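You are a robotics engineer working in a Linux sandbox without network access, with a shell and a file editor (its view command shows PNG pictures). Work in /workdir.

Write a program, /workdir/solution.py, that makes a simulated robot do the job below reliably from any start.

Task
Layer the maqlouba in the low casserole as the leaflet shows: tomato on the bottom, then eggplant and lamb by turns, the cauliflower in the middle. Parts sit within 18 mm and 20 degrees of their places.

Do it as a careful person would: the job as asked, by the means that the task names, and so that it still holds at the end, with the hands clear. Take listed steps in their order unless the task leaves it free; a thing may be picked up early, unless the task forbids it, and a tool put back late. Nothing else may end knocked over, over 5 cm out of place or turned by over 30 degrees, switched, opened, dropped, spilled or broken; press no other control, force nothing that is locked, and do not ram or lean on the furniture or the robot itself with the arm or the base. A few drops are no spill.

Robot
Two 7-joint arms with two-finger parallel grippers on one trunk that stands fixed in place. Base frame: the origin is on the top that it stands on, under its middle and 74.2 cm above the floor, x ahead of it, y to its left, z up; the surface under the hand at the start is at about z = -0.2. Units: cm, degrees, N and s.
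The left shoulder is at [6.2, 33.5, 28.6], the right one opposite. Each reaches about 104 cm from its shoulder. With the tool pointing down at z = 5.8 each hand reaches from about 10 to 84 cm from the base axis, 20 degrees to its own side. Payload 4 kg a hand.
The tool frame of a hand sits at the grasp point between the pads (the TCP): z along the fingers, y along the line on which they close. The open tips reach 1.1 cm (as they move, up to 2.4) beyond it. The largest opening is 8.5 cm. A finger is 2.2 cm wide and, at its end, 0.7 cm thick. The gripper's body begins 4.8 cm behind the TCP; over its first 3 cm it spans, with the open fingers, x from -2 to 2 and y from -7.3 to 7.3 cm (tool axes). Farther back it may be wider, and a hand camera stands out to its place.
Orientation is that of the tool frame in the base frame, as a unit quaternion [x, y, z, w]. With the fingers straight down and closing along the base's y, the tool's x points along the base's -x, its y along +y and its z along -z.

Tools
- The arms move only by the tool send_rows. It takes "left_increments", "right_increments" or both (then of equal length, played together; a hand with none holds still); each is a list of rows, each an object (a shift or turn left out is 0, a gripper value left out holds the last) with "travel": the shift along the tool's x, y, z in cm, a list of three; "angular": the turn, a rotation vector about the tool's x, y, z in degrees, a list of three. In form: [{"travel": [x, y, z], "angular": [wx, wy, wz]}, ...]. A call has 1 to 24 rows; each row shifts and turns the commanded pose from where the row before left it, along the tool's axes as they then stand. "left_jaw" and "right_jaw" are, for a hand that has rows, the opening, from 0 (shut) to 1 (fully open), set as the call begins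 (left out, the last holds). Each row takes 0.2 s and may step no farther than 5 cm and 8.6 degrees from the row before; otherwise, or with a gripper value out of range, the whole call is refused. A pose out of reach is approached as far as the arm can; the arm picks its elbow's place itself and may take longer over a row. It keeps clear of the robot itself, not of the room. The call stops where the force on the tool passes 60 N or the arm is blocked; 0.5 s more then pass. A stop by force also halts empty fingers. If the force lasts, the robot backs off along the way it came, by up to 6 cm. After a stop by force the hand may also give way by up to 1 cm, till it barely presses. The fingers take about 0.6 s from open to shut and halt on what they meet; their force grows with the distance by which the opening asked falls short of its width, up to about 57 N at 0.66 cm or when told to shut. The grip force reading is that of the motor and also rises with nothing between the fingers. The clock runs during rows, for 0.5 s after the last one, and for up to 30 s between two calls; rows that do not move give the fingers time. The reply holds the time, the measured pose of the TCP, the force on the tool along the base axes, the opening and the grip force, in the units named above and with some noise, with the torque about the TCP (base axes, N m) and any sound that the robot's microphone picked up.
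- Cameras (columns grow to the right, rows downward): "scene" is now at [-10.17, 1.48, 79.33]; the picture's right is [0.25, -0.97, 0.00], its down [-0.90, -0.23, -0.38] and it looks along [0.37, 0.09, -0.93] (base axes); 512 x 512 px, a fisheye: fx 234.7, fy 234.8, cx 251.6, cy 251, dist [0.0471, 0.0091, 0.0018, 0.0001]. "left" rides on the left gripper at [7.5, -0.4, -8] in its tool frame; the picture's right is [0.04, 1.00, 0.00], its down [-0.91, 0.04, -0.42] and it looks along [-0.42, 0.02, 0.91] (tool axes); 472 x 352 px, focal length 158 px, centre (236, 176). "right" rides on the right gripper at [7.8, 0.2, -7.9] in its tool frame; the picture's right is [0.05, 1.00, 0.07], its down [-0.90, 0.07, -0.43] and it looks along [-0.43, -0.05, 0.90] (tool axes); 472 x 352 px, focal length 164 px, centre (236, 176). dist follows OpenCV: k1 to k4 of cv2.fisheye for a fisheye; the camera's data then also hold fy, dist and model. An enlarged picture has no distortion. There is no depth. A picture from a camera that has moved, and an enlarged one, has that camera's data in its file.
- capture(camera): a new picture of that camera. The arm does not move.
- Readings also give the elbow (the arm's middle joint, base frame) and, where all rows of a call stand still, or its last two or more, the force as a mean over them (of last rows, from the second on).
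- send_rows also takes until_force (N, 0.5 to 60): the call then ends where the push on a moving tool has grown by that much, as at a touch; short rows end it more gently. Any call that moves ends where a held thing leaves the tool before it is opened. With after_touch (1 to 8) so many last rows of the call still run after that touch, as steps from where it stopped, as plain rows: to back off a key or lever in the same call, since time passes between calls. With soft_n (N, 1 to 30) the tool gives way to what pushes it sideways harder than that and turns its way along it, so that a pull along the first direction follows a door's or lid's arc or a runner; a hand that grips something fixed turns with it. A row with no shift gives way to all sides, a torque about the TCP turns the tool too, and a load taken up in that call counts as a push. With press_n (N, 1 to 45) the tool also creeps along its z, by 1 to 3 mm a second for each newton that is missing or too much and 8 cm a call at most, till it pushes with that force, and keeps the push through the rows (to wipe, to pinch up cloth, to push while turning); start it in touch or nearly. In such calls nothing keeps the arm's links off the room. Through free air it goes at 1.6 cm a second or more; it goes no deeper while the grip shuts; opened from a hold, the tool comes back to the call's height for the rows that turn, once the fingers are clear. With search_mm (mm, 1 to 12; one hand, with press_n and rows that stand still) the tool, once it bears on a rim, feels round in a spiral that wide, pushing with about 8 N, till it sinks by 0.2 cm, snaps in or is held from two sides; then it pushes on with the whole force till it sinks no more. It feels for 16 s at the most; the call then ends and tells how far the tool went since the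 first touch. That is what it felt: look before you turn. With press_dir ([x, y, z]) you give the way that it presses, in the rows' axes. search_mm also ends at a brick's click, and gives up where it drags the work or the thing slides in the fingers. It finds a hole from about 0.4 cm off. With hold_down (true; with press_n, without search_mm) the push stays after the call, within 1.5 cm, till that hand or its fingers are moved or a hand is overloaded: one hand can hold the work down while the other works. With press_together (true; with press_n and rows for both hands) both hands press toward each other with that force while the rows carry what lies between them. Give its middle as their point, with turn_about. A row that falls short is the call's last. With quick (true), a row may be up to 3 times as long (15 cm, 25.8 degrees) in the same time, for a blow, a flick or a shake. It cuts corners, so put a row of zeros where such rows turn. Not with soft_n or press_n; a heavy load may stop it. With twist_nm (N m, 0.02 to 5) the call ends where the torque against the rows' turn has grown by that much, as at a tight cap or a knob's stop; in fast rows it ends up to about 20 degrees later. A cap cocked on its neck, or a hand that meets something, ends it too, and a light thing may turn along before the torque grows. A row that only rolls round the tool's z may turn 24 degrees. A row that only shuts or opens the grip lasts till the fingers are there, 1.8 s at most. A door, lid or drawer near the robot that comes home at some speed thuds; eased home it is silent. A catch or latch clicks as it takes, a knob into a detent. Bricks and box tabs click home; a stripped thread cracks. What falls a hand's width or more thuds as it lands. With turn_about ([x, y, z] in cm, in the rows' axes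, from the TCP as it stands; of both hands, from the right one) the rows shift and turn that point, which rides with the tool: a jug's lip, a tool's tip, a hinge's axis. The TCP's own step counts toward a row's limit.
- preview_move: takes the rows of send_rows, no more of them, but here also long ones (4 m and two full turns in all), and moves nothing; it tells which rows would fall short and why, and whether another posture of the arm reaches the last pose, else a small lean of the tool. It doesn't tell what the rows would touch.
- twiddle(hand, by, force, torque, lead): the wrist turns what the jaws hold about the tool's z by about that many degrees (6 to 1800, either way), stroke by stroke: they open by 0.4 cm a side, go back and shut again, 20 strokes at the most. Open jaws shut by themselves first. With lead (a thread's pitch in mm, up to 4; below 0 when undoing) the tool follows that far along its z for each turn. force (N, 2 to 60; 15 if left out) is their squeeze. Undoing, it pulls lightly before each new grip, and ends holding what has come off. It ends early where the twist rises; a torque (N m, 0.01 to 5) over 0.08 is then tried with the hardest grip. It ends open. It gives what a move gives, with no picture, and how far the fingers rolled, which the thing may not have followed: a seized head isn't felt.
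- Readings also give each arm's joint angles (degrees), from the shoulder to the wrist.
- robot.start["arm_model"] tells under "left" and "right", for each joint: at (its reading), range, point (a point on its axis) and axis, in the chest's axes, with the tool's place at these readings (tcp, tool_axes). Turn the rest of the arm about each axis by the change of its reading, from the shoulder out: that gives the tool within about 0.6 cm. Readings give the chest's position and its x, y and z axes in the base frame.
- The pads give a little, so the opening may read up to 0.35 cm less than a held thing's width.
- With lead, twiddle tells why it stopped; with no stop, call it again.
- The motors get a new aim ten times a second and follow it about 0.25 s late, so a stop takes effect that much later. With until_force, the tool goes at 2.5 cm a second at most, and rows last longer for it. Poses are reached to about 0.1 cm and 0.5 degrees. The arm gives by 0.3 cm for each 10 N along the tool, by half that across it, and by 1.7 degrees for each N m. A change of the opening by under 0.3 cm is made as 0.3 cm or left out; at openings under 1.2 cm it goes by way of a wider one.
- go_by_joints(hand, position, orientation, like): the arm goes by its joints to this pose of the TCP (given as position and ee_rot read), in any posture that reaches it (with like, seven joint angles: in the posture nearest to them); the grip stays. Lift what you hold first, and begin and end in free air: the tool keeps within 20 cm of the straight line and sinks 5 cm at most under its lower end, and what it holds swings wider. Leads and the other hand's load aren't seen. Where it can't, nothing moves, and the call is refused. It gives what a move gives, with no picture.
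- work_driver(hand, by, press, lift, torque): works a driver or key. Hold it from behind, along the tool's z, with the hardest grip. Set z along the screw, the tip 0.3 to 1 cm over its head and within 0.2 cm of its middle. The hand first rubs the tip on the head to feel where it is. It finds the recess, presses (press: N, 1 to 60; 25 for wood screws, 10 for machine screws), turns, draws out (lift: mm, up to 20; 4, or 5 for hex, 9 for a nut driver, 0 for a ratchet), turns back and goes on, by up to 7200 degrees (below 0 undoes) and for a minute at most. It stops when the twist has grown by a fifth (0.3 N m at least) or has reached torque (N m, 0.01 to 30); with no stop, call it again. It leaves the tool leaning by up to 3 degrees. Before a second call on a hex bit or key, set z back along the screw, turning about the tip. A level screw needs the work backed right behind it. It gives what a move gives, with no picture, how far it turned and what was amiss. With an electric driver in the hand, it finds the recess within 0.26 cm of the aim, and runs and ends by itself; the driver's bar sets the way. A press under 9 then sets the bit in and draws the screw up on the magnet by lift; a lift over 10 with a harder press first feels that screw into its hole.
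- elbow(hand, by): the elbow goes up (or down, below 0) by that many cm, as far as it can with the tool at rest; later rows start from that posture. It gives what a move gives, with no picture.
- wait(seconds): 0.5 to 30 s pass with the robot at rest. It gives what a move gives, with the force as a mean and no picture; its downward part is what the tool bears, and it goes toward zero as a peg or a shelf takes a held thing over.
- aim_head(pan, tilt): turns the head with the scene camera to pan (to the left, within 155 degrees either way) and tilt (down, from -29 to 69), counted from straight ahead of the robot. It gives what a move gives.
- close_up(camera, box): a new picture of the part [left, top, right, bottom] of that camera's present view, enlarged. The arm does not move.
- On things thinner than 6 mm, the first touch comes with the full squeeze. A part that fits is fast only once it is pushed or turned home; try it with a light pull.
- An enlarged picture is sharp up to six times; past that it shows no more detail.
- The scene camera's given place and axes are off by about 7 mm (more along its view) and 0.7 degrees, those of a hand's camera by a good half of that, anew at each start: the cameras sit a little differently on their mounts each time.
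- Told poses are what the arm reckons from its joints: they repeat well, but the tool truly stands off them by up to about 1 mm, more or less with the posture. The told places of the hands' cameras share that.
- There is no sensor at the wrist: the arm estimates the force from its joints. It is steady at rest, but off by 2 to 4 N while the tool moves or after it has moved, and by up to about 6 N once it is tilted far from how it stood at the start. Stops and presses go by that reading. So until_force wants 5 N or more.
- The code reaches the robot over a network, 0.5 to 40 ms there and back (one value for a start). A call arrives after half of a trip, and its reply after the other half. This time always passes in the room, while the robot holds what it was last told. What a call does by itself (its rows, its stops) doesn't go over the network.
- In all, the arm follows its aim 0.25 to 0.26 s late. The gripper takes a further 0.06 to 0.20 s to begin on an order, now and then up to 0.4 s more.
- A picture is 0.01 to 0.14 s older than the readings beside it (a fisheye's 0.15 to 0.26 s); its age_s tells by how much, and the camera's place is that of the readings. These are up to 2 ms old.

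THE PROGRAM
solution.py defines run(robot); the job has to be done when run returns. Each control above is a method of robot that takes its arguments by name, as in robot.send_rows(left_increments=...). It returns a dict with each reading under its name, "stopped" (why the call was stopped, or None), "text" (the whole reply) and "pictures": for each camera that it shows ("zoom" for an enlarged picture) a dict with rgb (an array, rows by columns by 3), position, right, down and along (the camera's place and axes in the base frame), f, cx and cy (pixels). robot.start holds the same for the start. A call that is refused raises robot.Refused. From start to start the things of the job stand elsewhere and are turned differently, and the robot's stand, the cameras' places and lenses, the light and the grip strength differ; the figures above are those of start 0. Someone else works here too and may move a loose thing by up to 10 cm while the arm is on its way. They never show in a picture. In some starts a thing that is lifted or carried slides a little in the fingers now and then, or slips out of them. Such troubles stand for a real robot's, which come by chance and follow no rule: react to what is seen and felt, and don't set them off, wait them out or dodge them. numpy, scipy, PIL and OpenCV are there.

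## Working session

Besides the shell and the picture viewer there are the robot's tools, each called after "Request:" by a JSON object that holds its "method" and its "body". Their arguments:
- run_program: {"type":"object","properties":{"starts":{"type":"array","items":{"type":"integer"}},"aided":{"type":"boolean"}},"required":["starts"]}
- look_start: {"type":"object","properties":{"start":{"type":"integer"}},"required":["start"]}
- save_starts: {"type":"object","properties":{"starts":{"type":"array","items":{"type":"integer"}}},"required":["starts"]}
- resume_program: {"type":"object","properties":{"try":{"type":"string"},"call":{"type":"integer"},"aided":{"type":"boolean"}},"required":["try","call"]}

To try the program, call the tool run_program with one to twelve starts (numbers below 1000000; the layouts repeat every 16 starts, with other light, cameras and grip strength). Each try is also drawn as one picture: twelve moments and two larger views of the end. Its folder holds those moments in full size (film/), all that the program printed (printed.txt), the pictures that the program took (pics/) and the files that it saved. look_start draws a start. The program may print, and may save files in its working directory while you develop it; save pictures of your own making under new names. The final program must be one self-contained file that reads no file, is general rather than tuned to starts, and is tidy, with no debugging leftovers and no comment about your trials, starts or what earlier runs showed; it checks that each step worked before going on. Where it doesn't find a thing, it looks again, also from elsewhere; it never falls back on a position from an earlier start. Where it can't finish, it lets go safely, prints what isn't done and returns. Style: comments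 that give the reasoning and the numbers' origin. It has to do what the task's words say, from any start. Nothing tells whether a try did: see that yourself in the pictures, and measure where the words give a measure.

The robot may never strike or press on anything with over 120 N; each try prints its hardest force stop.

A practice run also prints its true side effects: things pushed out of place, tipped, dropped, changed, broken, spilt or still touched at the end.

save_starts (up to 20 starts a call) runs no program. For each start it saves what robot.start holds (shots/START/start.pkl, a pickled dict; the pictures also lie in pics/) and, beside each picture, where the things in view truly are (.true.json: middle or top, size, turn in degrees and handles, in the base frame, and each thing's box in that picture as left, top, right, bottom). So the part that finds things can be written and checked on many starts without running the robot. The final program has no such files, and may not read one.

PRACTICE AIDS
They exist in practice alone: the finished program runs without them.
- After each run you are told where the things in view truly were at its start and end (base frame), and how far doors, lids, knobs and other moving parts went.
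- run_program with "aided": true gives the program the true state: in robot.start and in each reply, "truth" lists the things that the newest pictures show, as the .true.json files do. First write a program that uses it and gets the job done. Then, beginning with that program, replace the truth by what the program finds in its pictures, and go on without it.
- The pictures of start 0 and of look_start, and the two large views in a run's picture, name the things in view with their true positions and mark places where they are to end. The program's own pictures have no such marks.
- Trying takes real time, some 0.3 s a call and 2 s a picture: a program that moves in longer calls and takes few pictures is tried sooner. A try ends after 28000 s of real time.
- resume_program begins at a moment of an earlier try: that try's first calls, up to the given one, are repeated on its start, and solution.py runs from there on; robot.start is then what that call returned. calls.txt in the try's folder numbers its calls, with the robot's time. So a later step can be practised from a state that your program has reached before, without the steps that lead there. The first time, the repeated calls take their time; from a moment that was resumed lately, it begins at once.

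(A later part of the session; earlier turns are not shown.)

```bash
cd /workdir && cat src/c_world.py src/d_see.py
```

```text
# --------------------------------------------------------------------------------------------
# What is known of the table, and how much room a pose has on it
# --------------------------------------------------------------------------------------------
BLOCKED = 100.0         # costs from here on mean that a pose can't be used
PLATE_RADIUS = 7.7      # a plate juts this far from the head's mast, 8 cm over the table


@dataclass(eq=False)
class Piece:
    """A piece of food. Its axes run along its length, its width and its thickness."""
    kind: str
    scale: float
    centre: np.ndarray
    axes: np.ndarray = field(default_factory=lambda: np.eye(3))
    measured: bool = False      # whether its pose comes from close views
    score: float = 1.0          # how well its outline was seen
    tone: np.ndarray = None     # its brightness and colour
    fallen: bool = False        # whether it has tumbled, so that it has to be laid anew
    ledge: np.ndarray = None    # the way from its middle to a board's edge, if one is near

    @property
    def size(self):
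        return self.scale * np.array(SIZES[self.kind])

    @property
    def tilt(self):
        return angle_between(self.axes[:, 2], UP)

    def reach(self, directions):
        """How far it reaches from its middle along directions."""
        return self.scale * np.max(directions @ self.axes @ surface(self.kind).T, axis=-1)

    def moved(self, shift, axes):
        return replace(self, centre=shift + axes @ self.centre, axes=axes @ self.axes)

    def distance(self, points):
        local = np.abs((points - self.centre) @ self.axes)
        half = self.size / 2
        if self.kind != 'lamb':
            sideways = norm(local[..., :2]) - half[0]
        elif self.measured:
            sideways = np.max(local[..., :2] - half[:2], axis=-1)
        else:
            sideways = norm(local[..., :2]) - 1.1 * half[0]     # its turn isn't known
        # Heights are known better than outlines, so room above counts fourfold.
        over = local[..., 2] - half[2]
        return prism_distance(sideways, np.maximum(over, 4 * over))


@dataclass
class Pot:
    rim: np.ndarray         # the middle of the rim
    scale: float
    far_handle: float       # its bearing

    @property
    def table(self):
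        return self.rim[2] - POT_HEIGHT * self.scale

    @property
    def floor(self):
        return self.rim - POT_DEPTH * self.scale * UP

    def holds(self, point):
        return level_distance(point, self.rim) < RIM_RADIUS * self.scale

    def places(self):
        """The pieces as they are to lie, each with the number of its step."""
        places = []
        for step, (kind, share, bearings) in enumerate(STEPS):
            height = SIZES[kind][2] / 2 + (kind != 'tomato') * SIZES['tomato'][2]
            for outward in self.far_handle + np.array(bearings, float):
                offset = self.scale * (share * RIM_RADIUS * heading(outward) + height * UP)
                places.append((step, Piece(kind, self.scale, self.floor + offset,
                                           turn_about(UP, outward - 90), measured=True)))
        return places

    def distance(self, points, solid=True):
        local = np.abs((points - self.rim) @ turn_about(UP, self.far_handle)) / self.scale
        over = (points[..., 2] - self.rim[2]) / self.scale
        outside = norm(local[..., :2]) - RIM_RADIUS
        wall = outside if solid else np.maximum(outside, -outside - RIM_WIDTH)
        handle = np.maximum(local[..., 0] - HANDLE_REACH, local[..., 1] - HANDLE_HALF_WIDTH)
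        # The handles lie within 2.5 cm under the rim.
        handle = prism_distance(np.maximum(handle, -outside), np.maximum(over, -over - 2.5))
        return self.scale * np.minimum(prism_distance(wall, over), handle)


@dataclass
class Leaflet:
    foot: np.ndarray        # the middle of its lower edge
    backward: float         # the bearing in which it leans

    def local(self, points):
        """Coordinates backward, to the left and upward from the foot."""
        return (points - self.foot) @ turn_about(UP, self.backward)

    def on_sheet(self, right, up):
        lean = np.radians(LEAFLET_LEAN)
        local = np.stack([up * np.sin(lean), -right, up * np.cos(lean)], axis=-1)
        return self.foot + local @ turn_about(UP, self.backward).T

    def distance(self, points):
        back, left, up = np.moveaxis(self.local(points), -1, 0)
        lean = np.radians(LEAFLET_LEAN)
        wedge = np.maximum.reduce([up * np.sin(lean) - back * np.cos(lean), back - LEAFLET_DEPTH,
                                   up - LEAFLET_LENGTH * np.cos(lean)])
        return prism_distance(wedge, np.abs(left) - LEAFLET_WIDTH / 2)


def prism_distance(a, b):
    """The signed distance from a solid, given those along two directions at right angles."""
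    return np.hypot(np.maximum(a, 0), np.maximum(b, 0)) + np.minimum(np.maximum(a, b), 0)


def tightness(value, least, ample):
    """A cost that is 0 for an ample value, 1 for the least acceptable one, and blocks beyond."""
    shortfall = np.maximum((ample - value) / (ample - least), 0)
    return shortfall ** 2 * np.where(shortfall > 1, 2 * BLOCKED, 1)


def under_open_sky(points):
    """The nearest points from which a piece can be lifted past the mast's plate."""
    outward = at_height(points, 0)
    return points + unit(outward) * np.maximum(PLATE_RADIUS + 4.5 - norm(outward), 0)[..., None]


def cheapest(position, axes, cost, count):
    return [(position[i], axes[i]) for i in np.argsort(cost)[:count] if cost[i] < BLOCKED]


def hand_balls(arm, opening):
    """The hand as balls (x, y, z, radius) in the tool frame, measured on pictures of it."""
    half, tip = opening / 2, tip_reach(opening)
    pad = [(x, half + y, tip - back, 0) for x in (-1.1, 0, 1.1) for y in (0, 0.7)
           for back in (0, 1.2, 2.5)]
    backing = [(x, half + 1.3, tip - back, 0) for x in (-0.7, 0.7) for back in (0.6, 1.6, 2.8)]
    knuckle = [(x, half + 0.9, tip - 4.5, 0.8) for x in (-0.7, 0.7)]
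    link = [ball for x in (-0.4, 0.4)
            for ball in np.linspace((x, half + 2.4, tip - 5.0, 0.7), (x, 6.1, -8.2, 0.7), 5)]
    body = [(0, 2, -6.8, 2), (0, 2, -8.6, 2.2), (2.7, 2.7, -10, 0), (-5.3, 1.6, -8.4, 0),
            (-5.3, 1.6, -12, 0), (6.3, 3, -15, 1.7)]
    side = np.array([*pad, *backing, *knuckle, *link, *body])
    wrist = [(0, 0, -z, 4.2) for z in (13, 17, 21, 25)] + [(0, 0, -arm.hand, 5.5)]
    camera = [(*(arm.mount.position - 1.7 * arm.mount.axes[:, 2]), 2.1)]
    return np.vstack([side, side * [1, -1, 1, 1], wrist, camera])


def segment_distance(points, a, b):
    share = np.clip(dot(points - a, b - a) / dot(b - a, b - a), 0, 1)
    return norm(points - a - share[..., None] * (b - a))


def plain_paths(start, goal):
    """The corners of paths between poses in polar form: the direct one, then some that keep
    higher or nearer to the arm's foot."""
    yield [start, goal]
    for distance, height in product((np.inf, 35, 26, 19), (0, 16, 22, 33)):
        bends = np.array([start, goal])
        bends[:, 0] = np.minimum(bends[:, 0], distance)
        bends[:, 2] = max(height, start[2], goal[2])
        yield [start, *bends, goal]


def winding_paths(start, goal):
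    """Paths through two poses that are scattered round and above the direct way."""
    scatter = np.random.default_rng(0).normal(size=(150, 2, 6)) * (10, 15, 8, 12, 12, 25)
    scatter[..., 2] = np.abs(scatter[..., 2])
    for offsets in scatter:
        yield [start, *(np.linspace(start, goal, 4)[1:3] + offsets), goal]


class World:
    """The things on the table as last seen, and the choice of poses and paths among them."""

    def __init__(self, arms, pot, leaflet):
        self.arms, self.pot, self.leaflet = arms, pot, leaflet
        self.outside = []       # pieces outside the casserole, sure and unsure ones
        self.inside = []        # pieces in the casserole, in their places or not
        self.clearings = []     # flat, free spots from which pieces were taken
        self.failed = []        # (arm, position, axes) of poses at which something went wrong
        # Walls aren't looked for. The leaflet stands square to the table, and the stretch to its
        # left and right in which the arms stand or food has been seen is taken as free.
        self.free = [0.0, 0.0]
        for arm in arms:
            self.note_free(arm.shoulder)
        self.visited = [arm.shoulder for arm in arms]       # points at which hands have been

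    def note_free(self, point):
        left = self.leaflet.local(point)[1]
        self.free = [min(self.free[0], left), max(self.free[1], left)]

    def note_visit(self, arm):
        self.visited += list(arm.extremes(arm.position, arm.axes))

    def known_part(self, arm, poses):
        """How many of a path's first poses go no farther to the side than hands have been."""
        been = self.leaflet.local(np.array(self.visited))[:, 1]
        for count, pose in enumerate(poses):
            left = self.leaflet.local(arm.extremes(*pose))[:, 1]
            if left.min() < been.min() - 0.5 or left.max() > been.max() + 0.5:
                return count
        return len(poses)

    def depth_in_free(self, points):
        back, left, _ = np.moveaxis(self.leaflet.local(points), -1, 0)
        return np.minimum.reduce([left - self.free[0], self.free[1] - left,
                                  LEAFLET_DEPTH - 5 - back])

    def other(self, arm):
        return self.arms[1 - self.arms.index(arm)]

    def travel_height(self, arm):
        """The TCP's least height on the way: what hangs under it clears the rim by 2 cm."""
        return self.pot.rim[2] + (3.5 if arm.held is None else 5.5)

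    def frame_distance(self, points):
        """From the robot's fixed parts: the mast, which leans back to the head, its foot and its
        plate, and the arms' columns."""
        from_mast, height = norm(points[..., :2]), points[..., 2]
        parts = [segment_distance(points, 10 * UP, np.array([-16, 0, 75])) - 2.5,
                 prism_distance(from_mast - 4.8, height - 10),
                 prism_distance(from_mast - PLATE_RADIUS, np.abs(height - 12) - 4)]
        parts += [segment_distance(points, at_height(arm.shoulder, 0), arm.shoulder)
                  - np.interp(height, (15, 24), (4.8, 7)) for arm in self.arms]
        return np.minimum.reduce(parts)

    def sight_clearance(self, point, cameras):
        """How far the lines of sight to a point pass from the big things that could hide it."""
        lines = point + np.linspace(0.03, 0.8, 25)[:, None] * (cameras - point)[..., None, :]
        return np.minimum.reduce([self.frame_distance(lines), self.leaflet.distance(lines),
                                  self.pot.distance(lines, solid=False)]).min(axis=-1)

    @staticmethod
    def strain(arm, position, axes):
        """The cost of poses for the joints. The elbow's range lets the wrist be 24.3 to 73.5 cm
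        from the shoulder; near a stop or with a straight wrist the elbow would swing out."""
        wrist, _, twist, bend, roll = arm.posture(position, axes)
        span = norm(wrist - arm.shoulder)
        return (tightness(span, 26.5, 31) + tightness(span, 72.5, 67)
                + tightness(level_distance(wrist, arm.shoulder), 14, 20)
                + 2 * tightness(np.abs(twist), 117, 60) + tightness(bend, 113, 100)
                + 0.5 * tightness(bend, 5, 15) + tightness(np.abs(roll), 160, 95))

    def cost(self, arm, position, axes, opening, held=None, target=None, passing=False):
        """The cost of each of many poses. The fingers may carry `held` (given in the tool frame);
        `target` is no obstacle. A hand that is only passing stays out of the casserole and
        farther from things."""
        total = self.strain(arm, position, axes)
        usable = passing | (total < BLOCKED)
        position, axes = position[usable], axes[usable]
        balls = hand_balls(arm, opening)
        if held is not None:
            edge = heading(np.arange(0.0, 360, 45)) * (held.size - held.size[2]) / 2
            balls = np.vstack([balls, np.column_stack(
                [held.centre + edge @ held.axes.T, np.full(8, held.size[2] / 2)])])
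        points = position[:, None] + balls[:, :3] @ np.swapaxes(axes, 1, 2)
        wrist, elbow = arm.posture(position, axes)[:2]
        forearm = np.stack([wrist + share * (elbow - wrist) for share in (0.25, 0.5)], axis=1)
        points = np.concatenate([points, forearm], axis=1)
        radii = np.append(balls[:, 3], [4.5, 4.5])
        # Only fingertips at work may go close to the leaflet, or lower than the boards' tops.
        at_work = np.append(balls[:, 2] > -2.0, [False, False]) & (not passing)
        height = points[..., 2] - self.pot.table

        def gap(distances):
            return np.min(distances - radii, axis=1)

        other = self.other(arm)
        joints = [other.position, *other.posture(other.position, other.axes)[:2], other.shoulder]
        robot = [segment_distance(points, a, b) - radius
                 for a, b, radius in zip(joints, joints[1:], (10, 7, 7))]
        extra = 1.0 if passing else 0.0
        cost = (tightness(gap(self.pot.distance(points, passing)), 0.3 + extra, 1.3 + 2 * extra)
                + 2 * tightness(gap(self.leaflet.distance(points) + at_work), 1.2, 4.0)
                + tightness(gap(np.minimum.reduce([*robot, self.frame_distance(points)])), 1.5, 4.5)
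                + tightness(gap(height + np.where(at_work, 1.0, -BOARD_THICKNESS)), 0.8, 1.1))
        for piece in self.outside + self.inside:
            near = norm(position - piece.centre) < 20
            if piece is not target and near.any() and (piece.measured or piece.score > SURE_SPOT):
                least, ample = (-0.15, 0.6) if piece.measured else (-0.5, 1.3)
                cost[near] += tightness(gap(piece.distance(points[near])),
                                        least + extra, ample + extra)
        # A wall may stand a hand's width beyond the outermost piece, and a sill or shelf may
        # jut from it, so the wrist should rather not lean out.
        room = gap(self.depth_in_free(points) + np.interp(height, (12, 18), (5, 1)))
        total[usable] += cost + 10 * tightness(room, -8, 0)
        return total

    def distrust(self, arm, position, axes):
        """A cost for poses like those that failed, so that the next try is a different one."""
        cost = np.zeros(len(position))
        for failed_arm, failed_position, failed_axes in self.failed:
            if failed_arm is arm:
                alike = dot(axes[:, :, 1], failed_axes[:, 1])
                cost += ((level_distance(position, failed_position) < 3)
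                         * (2 * alike ** 4 + 0.5 * np.maximum(alike, 0)))
        return cost

    def route(self, arm, position, axes):
        """The first roomy path to a pose, or else the cheapest that is passable."""
        opening = FULL_OPENING if arm.held is None else arm.opening
        for paths in (plain_paths, winding_paths):
            passable = []
            for poses in map(arm.curve, paths(arm.polar(), arm.to_polar(position, axes))):
                costs = self.cost(arm, *map(np.array, zip(*poses)), opening, arm.held, passing=True)
                worse = costs.max() - max(costs[0], costs[-1])
                if worse < 0.2 and costs.max() < BLOCKED:
                    return poses
                if worse < BLOCKED / 2:
                    passable.append((costs.sum() + 0.05 * len(poses), poses))
            if passable:
                return min(passable, key=itemgetter(0))[1]
        raise NoPath('no path is free')

    def viewpoints(self, arm, point, height, unlike=()):
        """A few poses, best first, that put the camera about `height` over a point and a little
        beside it, far from the camera places `unlike`."""
        level = bearing(point - arm.shoulder)
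        roll, lean, offset, side = grid(around(120, 30), (-45, -30, -15, 0, 15, 30),
                                        (6, 9, 13), np.arange(0, 360, 30))
        axes = (turn_about(heading(level + 90), lean) @ turn_about(UP, level + roll)
                @ FINGERS_DOWN)
        camera = point + height * UP + offset[:, None] * heading(level + side)
        position = camera - axes @ arm.mount.position
        # The fingertips come into the picture 35 degrees from the tool's z, and the picture ends
        # 22 degrees on the other side; the point needs some 12 degrees of room round it.
        sight = np.einsum('ni,nij->nj', point - camera, axes)
        toward_fingers = np.degrees(np.arctan2(-sight[:, 0], sight[:, 2]))
        sideways = np.degrees(np.arctan2(np.abs(sight[:, 1]), sight[:, 2]))
        cost = (tightness(toward_fingers, 25, 16) + tightness(toward_fingers, -8, 6)
                + tightness(sideways, 38, 25))
        for earlier in unlike:
            cost += tightness(norm(camera - earlier), 0.35 * height, 0.75 * height)
        keep = cost < BLOCKED
        cost = (0.5 * cost + (lean / 60) ** 2 + (offset / 30) ** 2)[keep]
        position, axes = position[keep], axes[keep]
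        cost += (self.cost(arm, position, axes, FULL_OPENING, passing=True)
                 + np.minimum(self.sight_clearance(point, camera[keep]) - 2.5, 0) ** 2 / 2
                 + np.abs(arm.posture(position, axes)[4] - arm.polar()[5]) / 300
                 + self.distrust(arm, position, axes))
        return cheapest(position, axes, cost, 6)

    def over_pot(self, arm, roll, rim):
        """A pose in whose tool frame the rim's middle lies at `rim`."""
        level = bearing(self.pot.rim - arm.shoulder)
        lean = around(45, 5.0)
        axes = (turn_about(heading(level + 90), lean) @ turn_about(UP, level + roll)
                @ FINGERS_DOWN)
        position = self.pot.rim - axes @ rim
        cost = self.cost(arm, position, axes, FULL_OPENING, passing=True) + (lean / 40) ** 2
        if cost.min() >= BLOCKED:
            raise NoPath("the hand can't look down on the casserole")
        return position[np.argmin(cost)], axes[np.argmin(cost)]

    def resting_poses(self, arm, point):
        """Roomy poses, best first, that leave the casserole and a point to the other arm. That in
        which the arm is already comes before nearly equal ones."""
        distance, direction, roll = grid((19, 24, 30), around(90, 10), (-45, 0, 45))
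        level = np.zeros_like(roll)
        position, axes = arm.from_polar(
            np.column_stack([distance, direction, level + 24, level, level, roll]))
        apart = np.minimum(*(segment_distance(*(at_height(each, 0) for each in
                                                (position, work, self.other(arm).shoulder)))
                             for work in (self.pot.rim, point)))
        cost = (self.cost(arm, position, axes, FULL_OPENING, passing=True)
                + (np.minimum(apart - 38, 0) / 10) ** 2 + (np.abs(direction) + np.abs(roll)) / 500
                + self.distrust(arm, position, axes) + 0.5 * (norm(position - arm.position) > 1))
        return cheapest(position, axes, cost, 30)


# --------------------------------------------------------------------------------------------
# Seeing: things are found by laying their outlines on the edges in pictures
# --------------------------------------------------------------------------------------------
RIM_SEEN = 0.25     # the rim's support is about 0.6 in full view; other things reach 0.15


def tones(rgb):
    """Log brightness and the log ratios red/green and green/blue. Shade and exposure shift only
    the first; the added 12 keeps the grain of dark parts small."""
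    red, green, blue = np.moveaxis(np.log(rgb.astype(np.float32) + 12), -1, 0)
    return np.stack([(red + green + blue) / 3, red - green, green - blue], axis=-1)


def edge_field(rgb, blur, faint=0.12):
    """Edges as complex numbers whose angle is twice that of the edge's normal. Their size is 1/2
    for a step in tone of `faint` and at most 1, so a whole faint outline beats part of a strong
    one, and grain averages out. Colour counts double, since shadows hardly change it."""
    image = cv2.GaussianBlur(tones(rgb) * np.float32([1, 2, 2]), (0, 0), blur)
    down, right = np.gradient(image, axis=(0, 1))
    steps = ((right + 1j * down) * 2.5 * np.hypot(blur, 1)) ** 2
    peak = ndimage.maximum_filter(np.abs(steps).sum(axis=-1), 2 * int(blur + 1) + 1)
    return (steps.sum(axis=-1) / (peak + faint ** 2)).astype(np.complex64)


def fine_pattern(edges):
    """A view's details of 0.1 to 0.5 cm, such as seeds, at one contrast in glare and shade."""
    def blur(image, length):
        return cv2.GaussianBlur(image, (0, 0), length * edges.pixels_per_cm)

    brightness = tones(edges.view.rgb)[..., 0]
    details = blur(brightness, 0.06) - blur(brightness, 0.2)
    return details / np.sqrt(blur(details ** 2, 0.4) + 1e-5)


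class Edges:
    """The edges in a view, smoothed by `blur` (in cm at the distance of `point`)."""

    def __init__(self, view, point, blur):
        self.view = view
        self.pixels_per_cm = view.focal / norm(point - view.position)
        self.field = edge_field(view.rgb, max(blur * self.pixels_per_cm, 0.7))
        self.field[[0, -1]] = self.field[:, [0, -1]] = 0

    def project(self, line):
        """The middles and normals of the stretches of a line, in the picture."""
        pixels = self.view.project(line)
        return ((pixels[..., 1:, :] + pixels[..., :-1, :]) / 2,
                unit(np.diff(pixels, axis=-2))[..., ::-1] * [1, -1])

    def strength(self, pixels, normals, order=0):
        found = ndimage.map_coordinates(self.field, [pixels[..., 1], pixels[..., 0]], order=order)
        return (found * (normals[..., 0] - 1j * normals[..., 1]) ** 2).real

    def support(self, lines):
        """From about 0 to 1: how well each of many lines lies on edges."""
        return self.strength(*self.project(lines)).mean(axis=-1)

    def snap(self, line, reach):
        """For each stretch of a line: the best edge within `reach`, its normal and strength."""
        pixels, normals = self.project(line)
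        shares = np.linspace(-1, 1, 41)
        across = pixels[:, None] + shares[:, None] * normals[:, None] * reach * self.pixels_per_cm
        strength = self.strength(across, normals[:, None], order=1)
        # Nearer edges are preferred; the mean over the peak places the edge between pixels.
        best = np.argmax(strength * (1 - 0.4 * shares ** 2), axis=1)
        peak = np.maximum(strength[np.arange(len(best)), best], 0)
        close = np.abs(shares - shares[best, None]) * reach * self.pixels_per_cm < 2
        weights = close * (np.maximum(strength - 0.6 * peak[:, None], 0) + 1e-9)
        found = np.einsum('ij,ijk->ik', weights, across) / weights.sum(axis=1)[:, None]
        return found, normals, peak


def softened(misfit):
    """Squared, this grows only with the logarithm beyond 1, so that stray edges count little."""
    return np.sign(misfit) * np.sqrt(np.log1p(misfit ** 2))


def find_rim(view, pot, span, scale_span):
    """The casserole within `span` of a guess, at the guess's height, and how well it matches.
    First the rim is sought as one blurred ring, then by its outer and inner edge."""
    for blur, step, widths in ((0.3, 0.5, (0.5,)), (0.05, 0.1, (0, 1))):
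        edges = Edges(view, pot.rim, blur)
        x, y, growth = grid(around(span, step), around(span, step),
                            around(scale_span, step / RIM_RADIUS))
        rims, scales = pot.rim + np.column_stack([x, y, 0 * x]), pot.scale + growth
        support = np.mean([edges.support(circle(rims, scales * (RIM_RADIUS - share * RIM_WIDTH)))
                           for share in widths], axis=0)
        pot = replace(pot, rim=rims[np.argmax(support)], scale=scales[np.argmax(support)])
        span, scale_span = 0.8, min(scale_span, 0.05)
    return pot, support.max()


def stands_still(view, pot):
    """Whether the part of the rim that a view from close by shows is where it was."""
    edges = Edges(view, pot.rim, 0.05)
    x, y = grid(around(1.5, 0.15), around(1.5, 0.15))
    rims = pot.rim + np.column_stack([x, y, 0 * x])
    support = np.mean([edges.support(circle(rims, pot.scale * radius, 90))
                       for radius in (RIM_RADIUS, RIM_RADIUS - RIM_WIDTH)], axis=0)
    return support.max() > RIM_SEEN / 2 and norm(rims[np.argmax(support)] - pot.rim) < 0.5


def find_far_handle(views, pot, roughly):
    """The bearing of the handle that lies within 90 degrees of `roughly`."""
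    # Each handle is a U of 0.8 cm wire, 1 cm under the rim; these are its outer and inner edge.
    shapes = [polyline(np.array([(12.8, half, -1), (far - 1, half, -1), (far, half - 1, -1),
                                 (far, 0, -1), (far, 1 - half, -1), (far - 1, -half, -1),
                                 (12.8, -half, -1)]), 4) * [side, side, 1]
              for far, half in ((HANDLE_REACH, HANDLE_HALF_WIDTH),
                                (HANDLE_REACH - 0.8, HANDLE_HALF_WIDTH - 0.8)) for side in (1, -1)]
    bearings = roughly + around(90, 0.25)
    lines = pot.rim + pot.scale * np.einsum('bij,skj->bski', turn_about(UP, bearings), shapes)
    support = sum(Edges(view, pot.rim, 0.08).support(lines).mean(axis=1) for view in views)
    return bearings[np.argmax(ndimage.gaussian_filter1d(support, 2))]


def find_leaflet(view, pot):
    """The leaflet, which stands somewhere behind the casserole, and how well it matches."""
    corners = np.array([(-0.5, 0), (-0.5, 1), (0.5, 1), (0.5, 0), (-0.5, 0)])
    sheet = Leaflet(np.zeros(3), 0.0).on_sheet(
        *polyline(corners * [LEAFLET_WIDTH, LEAFLET_LENGTH], 10).T)
    backward, back, left = grid(around(70, 2), np.arange(12, 28, 0.6), around(12, 0.6))
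    axes = turn_about(UP, backward)
    feet = [*pot.rim[:2], pot.table] + back[:, None] * axes[..., 0] + left[:, None] * axes[..., 1]
    support = Edges(view, pot.rim, 0.4).support(feet[:, None] + sheet @ np.swapaxes(axes, 1, 2))
    return Leaflet(feet[np.argmax(support)], backward[np.argmax(support)]), support.max()


def fit_rim(views, pot, height_doubt, camera_doubt):
    """Fit the rim, and with it the error of the camera's mounting, to views from one hand.

    The doubts say by how much the rim's height and the mounting (cm and degrees) may be off.
    """
    marks = []
    for view in views:
        seen, support = find_rim(view, pot, 12, 0.08)
        if support < RIM_SEEN:
            raise Setback("the casserole's rim isn't seen")
        edges = Edges(view, seen.rim, 0.04)
        for radius in (RIM_RADIUS, RIM_RADIUS - RIM_WIDTH):
            pixels, _, strength = edges.snap(circle(seen.rim, seen.scale * radius, 90), 0.25)
            marks.append((view, radius, pixels, strength))

    def misfit(values):
        error, rim, scale = values[:6], values[6:9], values[9]
        parts = [error / camera_doubt, [(rim[2] - pot.rim[2]) / height_doubt]]
        for view, radius, pixels, strength in marks:
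            hits = view.corrected(error).on_level(pixels, rim[2])
            parts.append(softened((norm(hits - rim) - scale * radius) / 0.05) * strength)
        return np.concatenate(parts)

    fit = least_squares(misfit, [*np.zeros(6), *seen.rim, pot.scale])
    # Edges lie about 0.03 cm from a good fit, which is a misfit of 0.4.
    if np.median(np.abs(fit.fun[7:]).reshape(len(views), -1), axis=1).max() > 0.95:
        raise Setback("the views of the casserole don't agree")
    error, pot = fit.x[:6], replace(pot, rim=fit.x[6:9], scale=fit.x[9])
    pot.far_handle = find_far_handle([view.corrected(error) for view in views], pot, pot.far_handle)
    return pot, error
```

```bash
cd /workdir && cat src/e_pieces.py
```

```text
# The tones of each kind, as means and spreads over many lights and cameras. After the usual tone
# come a deep one for shade and a pale one for glare, where a kind needs them.
LOOKS = {'tomato': (((4.50, 0.77, 0.20), (0.25, 0.13, 0.18)),
                    ((4.10, 0.80, 0.75), (0.25, 0.12, 0.28)),
                    ((5.10, 0.35, -0.10), (0.20, 0.11, 0.08))),
         'eggplant': (((4.82, 0.16, 0.52), (0.20, 0.08, 0.11)),
                      ((4.40, 0.18, 0.90), (0.25, 0.10, 0.18))),
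         'lamb': (((4.55, 0.24, 0.17), (0.20, 0.08, 0.10)),
                  ((4.75, 0.06, 0.00), (0.16, 0.07, 0.08))),
         'cauliflower': (((5.28, -0.03, 0.09), (0.20, 0.07, 0.08)),
                         ((4.70, 0.03, 0.18), (0.20, 0.05, 0.06)))}
UNLIKE = 4.5        # a tone this many spreads from a kind's mean isn't of that kind
SURE_SPOT = 0.31    # food is 0.33 to 0.75 enclosed by edges; board corners reach 0.28
SAME_FACE = 0.55    # two views of a face agree by 0.6 to 0.98, unrelated patches by up to 0.45
# The least support for a fitted outline: some 60 % of what each kind usually has.
FITS = {'tomato': 0.42, 'eggplant': 0.42, 'lamb': 0.30, 'cauliflower': 0.27}
CLEAR_OUTLINE = 0.45        # pads, or a slice underneath, lend an outline up to 0.37
FIRM = (0.1, 0.1, 0.1)      # doubts that keep a fit from turning a piece


def unlikeness(kind, tone):
    return min(norm((tone - mean) / spread) for mean, spread in LOOKS[kind])


def tone_at(point, views):
    """The tone round a point, from the view that glare has bleached least."""
    patch = circle(point, np.linspace(0.5, 1.7, 5))
    found = [np.median(tones(view.sample(view.rgb, patch)), axis=(0, 1)) for view in views]
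    return max(found, key=lambda tone: tone[1] + tone[2])


def spot(view, centre, span, scale):
    """Pieces, with rough places, that seem to lie on the level of `centre` within `span` of it.

    The picture is redrawn as seen from above. A piece is what has an edge on every side, 1.8 to
    3.4 cm from its middle; the square root makes a missing side count heavily.
    """
    cell = 0.15
    x, y = np.meshgrid(around(span, cell / 2), around(span, cell / 2))
    points = centre + np.stack([x, y, 0 * x], axis=-1)
    rgb, points = cv2.pyrDown(view.sample(view.rgb, points)), points[::2, ::2]
    edges = edge_field(rgb, 1.0) * view.shows(points)
    sides = []
    for dx, dy, _ in heading(np.arange(0.0, 360, 15)):
        facing = 2 * (edges * complex(dx, -dy) ** 2).real - np.abs(edges)
        facing = cv2.GaussianBlur(np.maximum(facing, 0), (0, 0), 0.8)
        out = [np.roll(facing, (-round(cells * dy), -round(cells * dx)), (0, 1))
               for cells in np.arange(1.8, 3.4, cell) / cell]
        sides.append([np.max(out[first:first + 5], axis=0) for first in (0, 2, 4, 6)])
    enclosed = np.max(np.mean(np.sqrt(np.array(sides) + 0.01), axis=0) ** 2, axis=0)
    enclosed = cv2.GaussianBlur(enclosed, (0, 0), 1.0)
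    peaks = (enclosed == ndimage.maximum_filter(enclosed, int(5 / cell))) & (enclosed > 0.2)
    pieces = []
    for point, score in zip(points[peaks], enclosed[peaks]):
        tone = tone_at(point, [view])
        kind = min(LOOKS, key=lambda each: unlikeness(each, tone))
        # A very clear outline counts even where glare has taken its colour.
        if view.shows(circle(point, 2.5)).all() and (unlikeness(kind, tone) < UNLIKE
                                                     or score > 0.45):
            pieces.append(Piece(kind, scale, point, score=float(score), tone=tone))
    return pieces


def best_seen(pieces, count):
    return sorted(pieces, key=lambda piece: -piece.score)[:count]


def same_spot(a, b):
    """Whether two middles are too near each other to be those of two pieces."""
    return level_distance(a, b) < min(SIZES['lamb'])


def distinct(pieces):
    """Of pieces that would overlap, the best seen one."""
    kept = []
    for piece in sorted(pieces, key=lambda each: (not each.measured, -each.score)):
        if not any(same_spot(piece.centre, other.centre) for other in kept):
            kept.append(piece)
    return kept


@lru_cache
def surface(kind):
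    """Points whose hull is a piece at scale 1."""
    if kind != 'lamb':
        return SIZES[kind] * np.vstack([circle(height * UP, radius, 48) for height, radius
                                        in SLICE_PROFILES.get(kind, FLORET_PROFILE)])
    direction, rise = grid(np.arange(0.0, 360, 30), np.radians(np.arange(-75, 90, 30)))
    ball = heading(direction) * np.cos(rise)[:, None] + UP * np.sin(rise)[:, None]
    return np.vstack([centre + LAMB_BALL_RADIUS * ball for centre in LAMB_BALLS])


def outlines(piece, view):
    """The lines, from a piece's middle, along which it shows edges: its silhouette and a slice's
    nearer rim."""
    points = piece.scale * surface(piece.kind) @ piece.axes.T
    pixels = view.project(piece.centre + points).astype(np.float32)
    hull = cv2.convexHull(pixels, returnPoints=False).ravel()
    hull = np.append(hull, hull[0])
    along = np.cumsum([0, *norm(np.diff(pixels[hull], axis=0))])
    lines = [np.column_stack([np.interp(np.linspace(0, along[-1], 37), along, column)
                              for column in points[hull].T])]
    if piece.kind in SLICE_PROFILES:
        height, radius = SLICE_PROFILES[piece.kind][-1]
        side = np.sign(piece.axes[:, 2] @ (view.position - piece.centre))
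        lines.append(circle(side * height * UP, radius) * piece.size @ piece.axes.T)
    return np.array(lines)


def same_pattern(pair, middle, axes, half, slack, radius=np.inf):
    """How well two views agree on the pattern of a square patch, flat or on a ball, that may lie
    up to `slack` off in one of them; also the patch's middle by that match, and its axes."""
    cell = 0.04
    margin = round(slack / cell)
    x, y = np.meshgrid(around(half + slack, cell), around(half + slack, cell))
    patch = middle + np.stack([x, y, -(x ** 2 + y ** 2) / (2 * radius)], axis=-1) @ axes.T
    first, second = (view.sample(pattern, patch) for view, pattern in pair)
    _, agreement, _, where = cv2.minMaxLoc(cv2.matchTemplate(
        second, first[margin:-margin, margin:-margin], cv2.TM_CCORR_NORMED))
    seen = middle, middle + axes[:, :2] @ (np.array(where) - margin) * cell
    cameras = np.array([view.position for view, _ in pair])
    return agreement, crossing(cameras, seen - cameras), axes


class Gauge:
    """Measures pieces near a point by fitting their outlines to one or more close views."""

    def __init__(self, views, point):
        self.views = views
        self.blurred = [Edges(view, point, 0.15) for view in views]
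        self.sharp = [Edges(view, point, 0.05) for view in views]

    @staticmethod
    def support(piece, all_edges, shifts):
        centres = (piece.centre + shifts)[..., None, None, :]
        return np.mean([edges.support(centres + outlines(piece, edges.view)).mean(axis=-1)
                        for edges in all_edges], axis=0)

    def slide(self, piece, spans):
        """The piece at the best of some places within `spans` along the three axes."""
        shifts = np.column_stack(grid(*map(around, spans, (0.3, 0.3, 0.6))))
        support = self.support(piece, self.blurred, shifts)
        return replace(piece, centre=piece.centre + shifts[np.argmax(support)], score=support.max())

    def refine(self, piece, shift_doubt=(2, 2, 2), turn_doubt=(15, 15, 15)):
        """Pull a piece's outlines onto the nearest edges. The doubts say how readily it shifts
        along and turns about each axis. The floret is too lumpy for sharp edges, and too round
        to show a turn."""
        lumpy = piece.kind == 'cauliflower'
        all_edges = self.blurred if lumpy else self.sharp
        doubt = np.array([*shift_doubt, *(FIRM if lumpy else turn_doubt)])
        moved = np.zeros(6)

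        def misfit(change):
            axes = turn(change[3:])
            parts = [(moved + change) / doubt]
            for edges, line, found, normals, strength in marks:
                pixels = edges.project(piece.centre + change[:3] + line @ axes.T)[0]
                gaps = dot(pixels - found, normals) / edges.pixels_per_cm
                parts.append(softened(2 * gaps / reach) * strength)
            return np.concatenate(parts)

        for reach in (0.5, 0.35, 0.25, 0.15):
            marks = [(edges, line, *edges.snap(piece.centre + line, reach))
                     for edges in all_edges for line in outlines(piece, edges.view)]
            step = least_squares(misfit, np.zeros(6), x_scale=doubt, max_nfev=4).x
            moved += step
            piece = replace(piece, centre=piece.centre + step[:3], axes=turn(step[3:]) @ piece.axes)
        return replace(piece, score=self.support(piece, all_edges, 0.0), measured=True,
                       tone=tone_at(piece.centre, self.views))

    def track(self, piece):
        """A piece that was measured before. If it has been pushed aside, it fits there better by
        over 0.2, even half covered; a chance match does so by under 0.1."""
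        same, pushed = (self.refine(start, (1, 1, 0.02), (0.1, 0.1, 5))
                        for start in (piece, self.slide(piece, (1.5, 1.5, 0))))
        return pushed if pushed.score > same.score + 0.15 else same

    def pairs(self):
        return combinations([(edges.view, fine_pattern(edges)) for edges in self.sharp], 2)

    def face(self, piece):
        """A slice at the height and tilt at which two views show the same pattern on its face,
        with their agreement as its score. This gives the tilt to a degree, which the outline
        doesn't, since a slice's dark side merges with its shadow."""
        found = []
        for pair in self.pairs():
            top, axes = piece.centre + piece.size[2] / 2 * piece.axes[:, 2], piece.axes
            for span, step in ((30, 10), (8, 4), (2, 1)):
                agreement, top, axes = max((same_pattern(pair, top, tilt @ axes, 1.56, 1.04)
                                            for tilt in tilts(span, step)), key=itemgetter(0))
            found.append(replace(piece, centre=top - piece.size[2] / 2 * axes[:, 2], axes=axes,
                                 score=agreement))
        return max(found, key=lambda each: each.score)

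    def cut_face(self, floret):
        """The floret turned over, if it shows its cut face. Its outline is much the same either
        way, but two views then agree better on a flat patch than on a round one, and that patch
        is evenly lit."""
        # The ball's middle, and its distances from the cut and from the round side.
        ball, cut, radius = floret.centre - 0.4 * UP, 1.27, 2.07
        for pair in self.pairs():
            sights = np.array([view.position - ball for view, _ in pair])
            flat, middle, axes = max(
                (same_pattern(pair, ball + cut * axes[:, 2], axes, 0.9, 0.3)
                 for axes in tilts(70, 7) if angle_between(sights, axes[:, 2]).max() < 70),
                key=itemgetter(0))
            curved = max(same_pattern(pair, middle + 0.1 * axes[:, 2], tilt @ axes, 0.9, 0.3,
                                      radius)[0] for tilt in tilts(14, 7))
            patch = middle + circle(0 * UP, np.linspace(0.3, 1.0, 8)) @ axes.T
            # Brightness varies by 5 % over the cut, and by 10 to 20 % over the buds. These may be
            # bleached to an even white, but they stand over 0.3 cm farther out.
            uneven = np.mean([tones(view.sample(view.rgb, patch))[..., 0].std()
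                              for view, _ in pair])
            if (flat > max(curved + 0.03, 0.7) and uneven < 0.075
                    and abs(norm(middle - ball) - cut) < 0.26):
                tip = swing(UP, -axes[:, 2])
                axes = turn(tip) @ turn_about(UP, bearing(tip))     # its x axis is the hinge
                return self.refine(replace(
                    floret, centre=middle + floret.size[2] / 2 * axes[:, 2], axes=axes))
        return floret

    def starts(self, guess, rotations, count):
        """The best rough poses near a guess, of one for each rotation."""
        return best_seen([self.slide(replace(guess, axes=axes), (1.2, 1.2, 1.8))
                          for axes in rotations], count)

    def fit(self, guess, laid=False):
        """The best pose near a guess; `laid` tells that the hand has put the piece there."""
        if guess.kind in SLICE_PROFILES:
            return self.fit_slice(guess)
        return (self.fit_chunk if guess.kind == 'lamb' else self.fit_floret)(guess, laid)

    def fit_slice(self, guess):
        flat, = self.starts(guess, [np.eye(3)], 1)
        faced = self.face(flat)
        if faced.score < SAME_FACE or faced.tilt > 30:
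            # Either glare hides its pattern, or it leans steeply on something.
            steep = [each for each in map(self.face, self.starts(guess, tilts(75, 15), 4))
                     if each.score > SAME_FACE]
            return best_seen([self.refine(each, turn_doubt=FIRM) for each in (flat, *steep)], 1)[0]
        # The outline only shifts it within the plane of its face.
        found, normal = faced, faced.axes[:, 2]
        for _ in range(2):
            found = self.refine(found, (2, 2, 0.01), FIRM)
            found.centre += (faced.centre - found.centre) @ normal / normal[2] * UP
        return found

    def fit_floret(self, guess, laid):
        """A floret on its side shows by the flat in its outlines, if there are three or more.
        Whether one that was laid has tipped shows more surely by its height."""
        # Its shadow is as round as it is and may win a rough search, so each height gets a fit.
        upright = [replace(guess, centre=guess.centre + rise * UP, axes=np.eye(3))
                   for rise in around(1.6, 0.4)]
        floret, = best_seen([self.refine(self.slide(each, (1.5, 1.5, 0))) for each in upright], 1)
        if laid:
            return floret
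        floret = self.cut_face(floret)
        if floret.tilt > 90 or len(self.views) < 3:
            return floret
        hinge, tilt = grid(np.arange(0.0, 360, 20), (60, 80, 100, 120))
        tipped, = best_seen(map(self.refine, self.starts(
            floret, turn_about(UP, hinge) @ turn_about(heading(0.0), tilt), 4)), 1)
        return tipped if tipped.score > 1.1 * floret.score else floret

    def fit_chunk(self, guess, laid):
        """A chunk may lie on any face, or lean. Rare ways of lying have to fit better by a margin,
        since they would otherwise win by chance."""
        surprise = 0.12 if laid else 0.05
        spins = turn_about(UP, bearing(guess.axes[:, 0]) + np.arange(0, 360, 20))
        fits = []
        for tip in LAMB_RESTS:
            margin = surprise * any(tip)
            for start in self.starts(guess, spins @ turn(tip), 3):
                resting = self.refine(start, turn_doubt=(0.3, 0.3, 15))
                leaning = self.refine(resting)
                # Nothing here is thin enough to lean it by under 9 degrees.
                fits += [(resting, margin)] + [(leaning, margin + 0.04)] * int(leaning.tilt > 9)
        if guess.fallen:        # it may be wedged in at any angle
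            starts = self.starts(guess, Rotation.random(600, random_state=0).as_matrix(), 25)
            fits += [(self.refine(self.refine(start)), surprise + 0.04) for start in starts]
        return max(fits, key=lambda fit: (convincing(fit[0]), fit[0].score - fit[1]))[0]

    def identify(self, guess):
        """The piece that lies near a guess, or None. Its tone proposes, its outline decides."""
        tone = tone_at(guess.centre, self.views)
        limit = min(UNLIKE + 1, *(unlikeness(kind, tone) + 2.5 for kind in LOOKS))
        fits = [self.fit(replace(guess, kind=kind)) for kind in LOOKS
                if unlikeness(kind, tone) < limit]
        return max(filter(convincing, fits), default=None,
                   key=lambda fit: fit.score - 0.06 * unlikeness(fit.kind, fit.tone))

    def ledge(self, piece, height):
        """The way from a piece to a straight edge beside it at the given height, or None."""
        direction, distance = grid(np.arange(0.0, 360, 4), np.arange(1.0, 5.6, 0.15))
        ways = distance[:, None] * heading(direction)
        lines = ((at_height(piece.centre, height) + ways)[:, None]
                 + around(5, 0.5)[:, None] * heading(direction + 90)[:, None])
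        support = np.mean([edges.support(lines) for edges in self.blurred], axis=0)
        return ways[np.argmax(support)] if support.max() > 0.35 else None


def convincing(piece):
    return piece.score > FITS[piece.kind] and unlikeness(piece.kind, piece.tone) < UNLIKE


def find_in_hand(views, held, squash):
    """The pose of a held piece in some views, all in the tool frame. It is taken to have slid or
    swung between the pads only if that fits clearly better."""
    # The grip narrows the piece to the share `squash` and makes it bulge; the views are stretched
    # to undo that.
    stretch = squash ** np.array([-0.4, 1, -0.4])
    gauge = Gauge([replace(view, position=held.centre + (view.position - held.centre) / stretch,
                           axes=stretch[:, None] * view.axes) for view in views], held.centre)
    if held.kind == 'cauliflower':
        # Its outline is too vague to tell a slide from the slices behind it; but as a ball it
        # leaves the pads before it has slid far enough to matter.
        return gauge.refine(held, (0.01, 0.01, 0.01))
    starts = [(held, 0.0)]
    for angle in around(24, 8):
        swung = replace(held, axes=turn([0, angle, 0]) @ held.axes)
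        starts.append((gauge.slide(swung, (1.5, 0, 0.6)), 0.08 + abs(angle) / 100))
    doubts = (1, 0.1, 0.15), (0.3, 3, 0.3)
    if held.kind == 'lamb':
        # On its lumps a chunk may rock, or twist so far that it has to be gripped anew. By
        # chance, a twisted pose fits up to 0.14 better.
        doubts = (1, 0.3, 0.15), (3, 3, 3)
        twists = turn(np.column_stack(grid(around(30, 15), around(45, 15), around(30, 15))))
        twisted = [gauge.slide(replace(held, axes=axes, fallen=True), (2.1, 0.3, 0.6))
                   for axes in twists @ held.axes]
        starts += [(start, 0.17) for start in best_seen(twisted, 5)]
    fits = [(gauge.refine(start, *doubts), margin) for start, margin in starts]
    return max(fits, key=lambda fit: fit[0].score - fit[1])[0]


def has_slid(before, after):
    """Whether two poses in the fingers differ by more than two fits of the same one do."""
    return (norm(after.centre - before.centre) > 0.6
            or norm(turn_vector(after.axes @ before.axes.T)) > 12)


def recognise(expected, views, pot):
    """Find the pieces that should be in the casserole; return those found and those missing."""
    middle = pot.floor + 2 * UP
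    gauge = Gauge(views, middle)
    found, lost, missing = [], [], []
    for piece in expected:
        covered = any(other.measured and lies_on(other, piece) for other in expected)
        seen = gauge.track(piece) if piece.measured else piece
        if piece.measured and seen.score > (0.5 if covered else 0.8) * FITS[piece.kind]:
            found.append(seen)
        else:
            lost.append(piece)
    spots = []
    for piece in sorted(lost, key=lambda each: (each.fallen, each.measured, -each.centre[2])):
        def believable(fit):
            # Just where a piece was laid, a clear outline counts even if glare took its colour.
            as_laid = norm(fit.centre - piece.centre) < 0.6 and fit.score > CLEAR_OUTLINE
            shows_through = any(
                lies_on(fit, other) and unlikeness(other.kind, fit.tone)
                < unlikeness(fit.kind, fit.tone) - 1 for other in found)
            return ((as_laid or convincing(fit) and not shows_through)
                    and fit.centre[2] - fit.size[2] / 2 > pot.floor[2] - 0.6
                    and all(norm(fit.centre - other.centre) > 1.0 for other in found))

        def fits(starts):
            return list(filter(believable, (
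                gauge.fit(replace(piece, centre=start), not piece.fallen) for start in starts)))

        good = fits([piece.centre])
        if piece.fallen or not good:
            spots = spots or [each for view in views for each in spot(view, middle, 13, 1.0)]
            good += fits([each.centre for each in distinct(spots)
                          if pot.holds(each.centre) and unlikeness(piece.kind, each.tone) < UNLIKE
                          and not any(other.kind == each.kind for other in found
                                      if level_distance(other.centre, each.centre) < 1.2)])
        if good:
            found.append(max(good, key=lambda fit: fit.score))
        elif piece.measured and any(lies_on(other, piece) for other in found):
            found.append(piece)
        else:
            missing.append(piece)
    return found, missing
```

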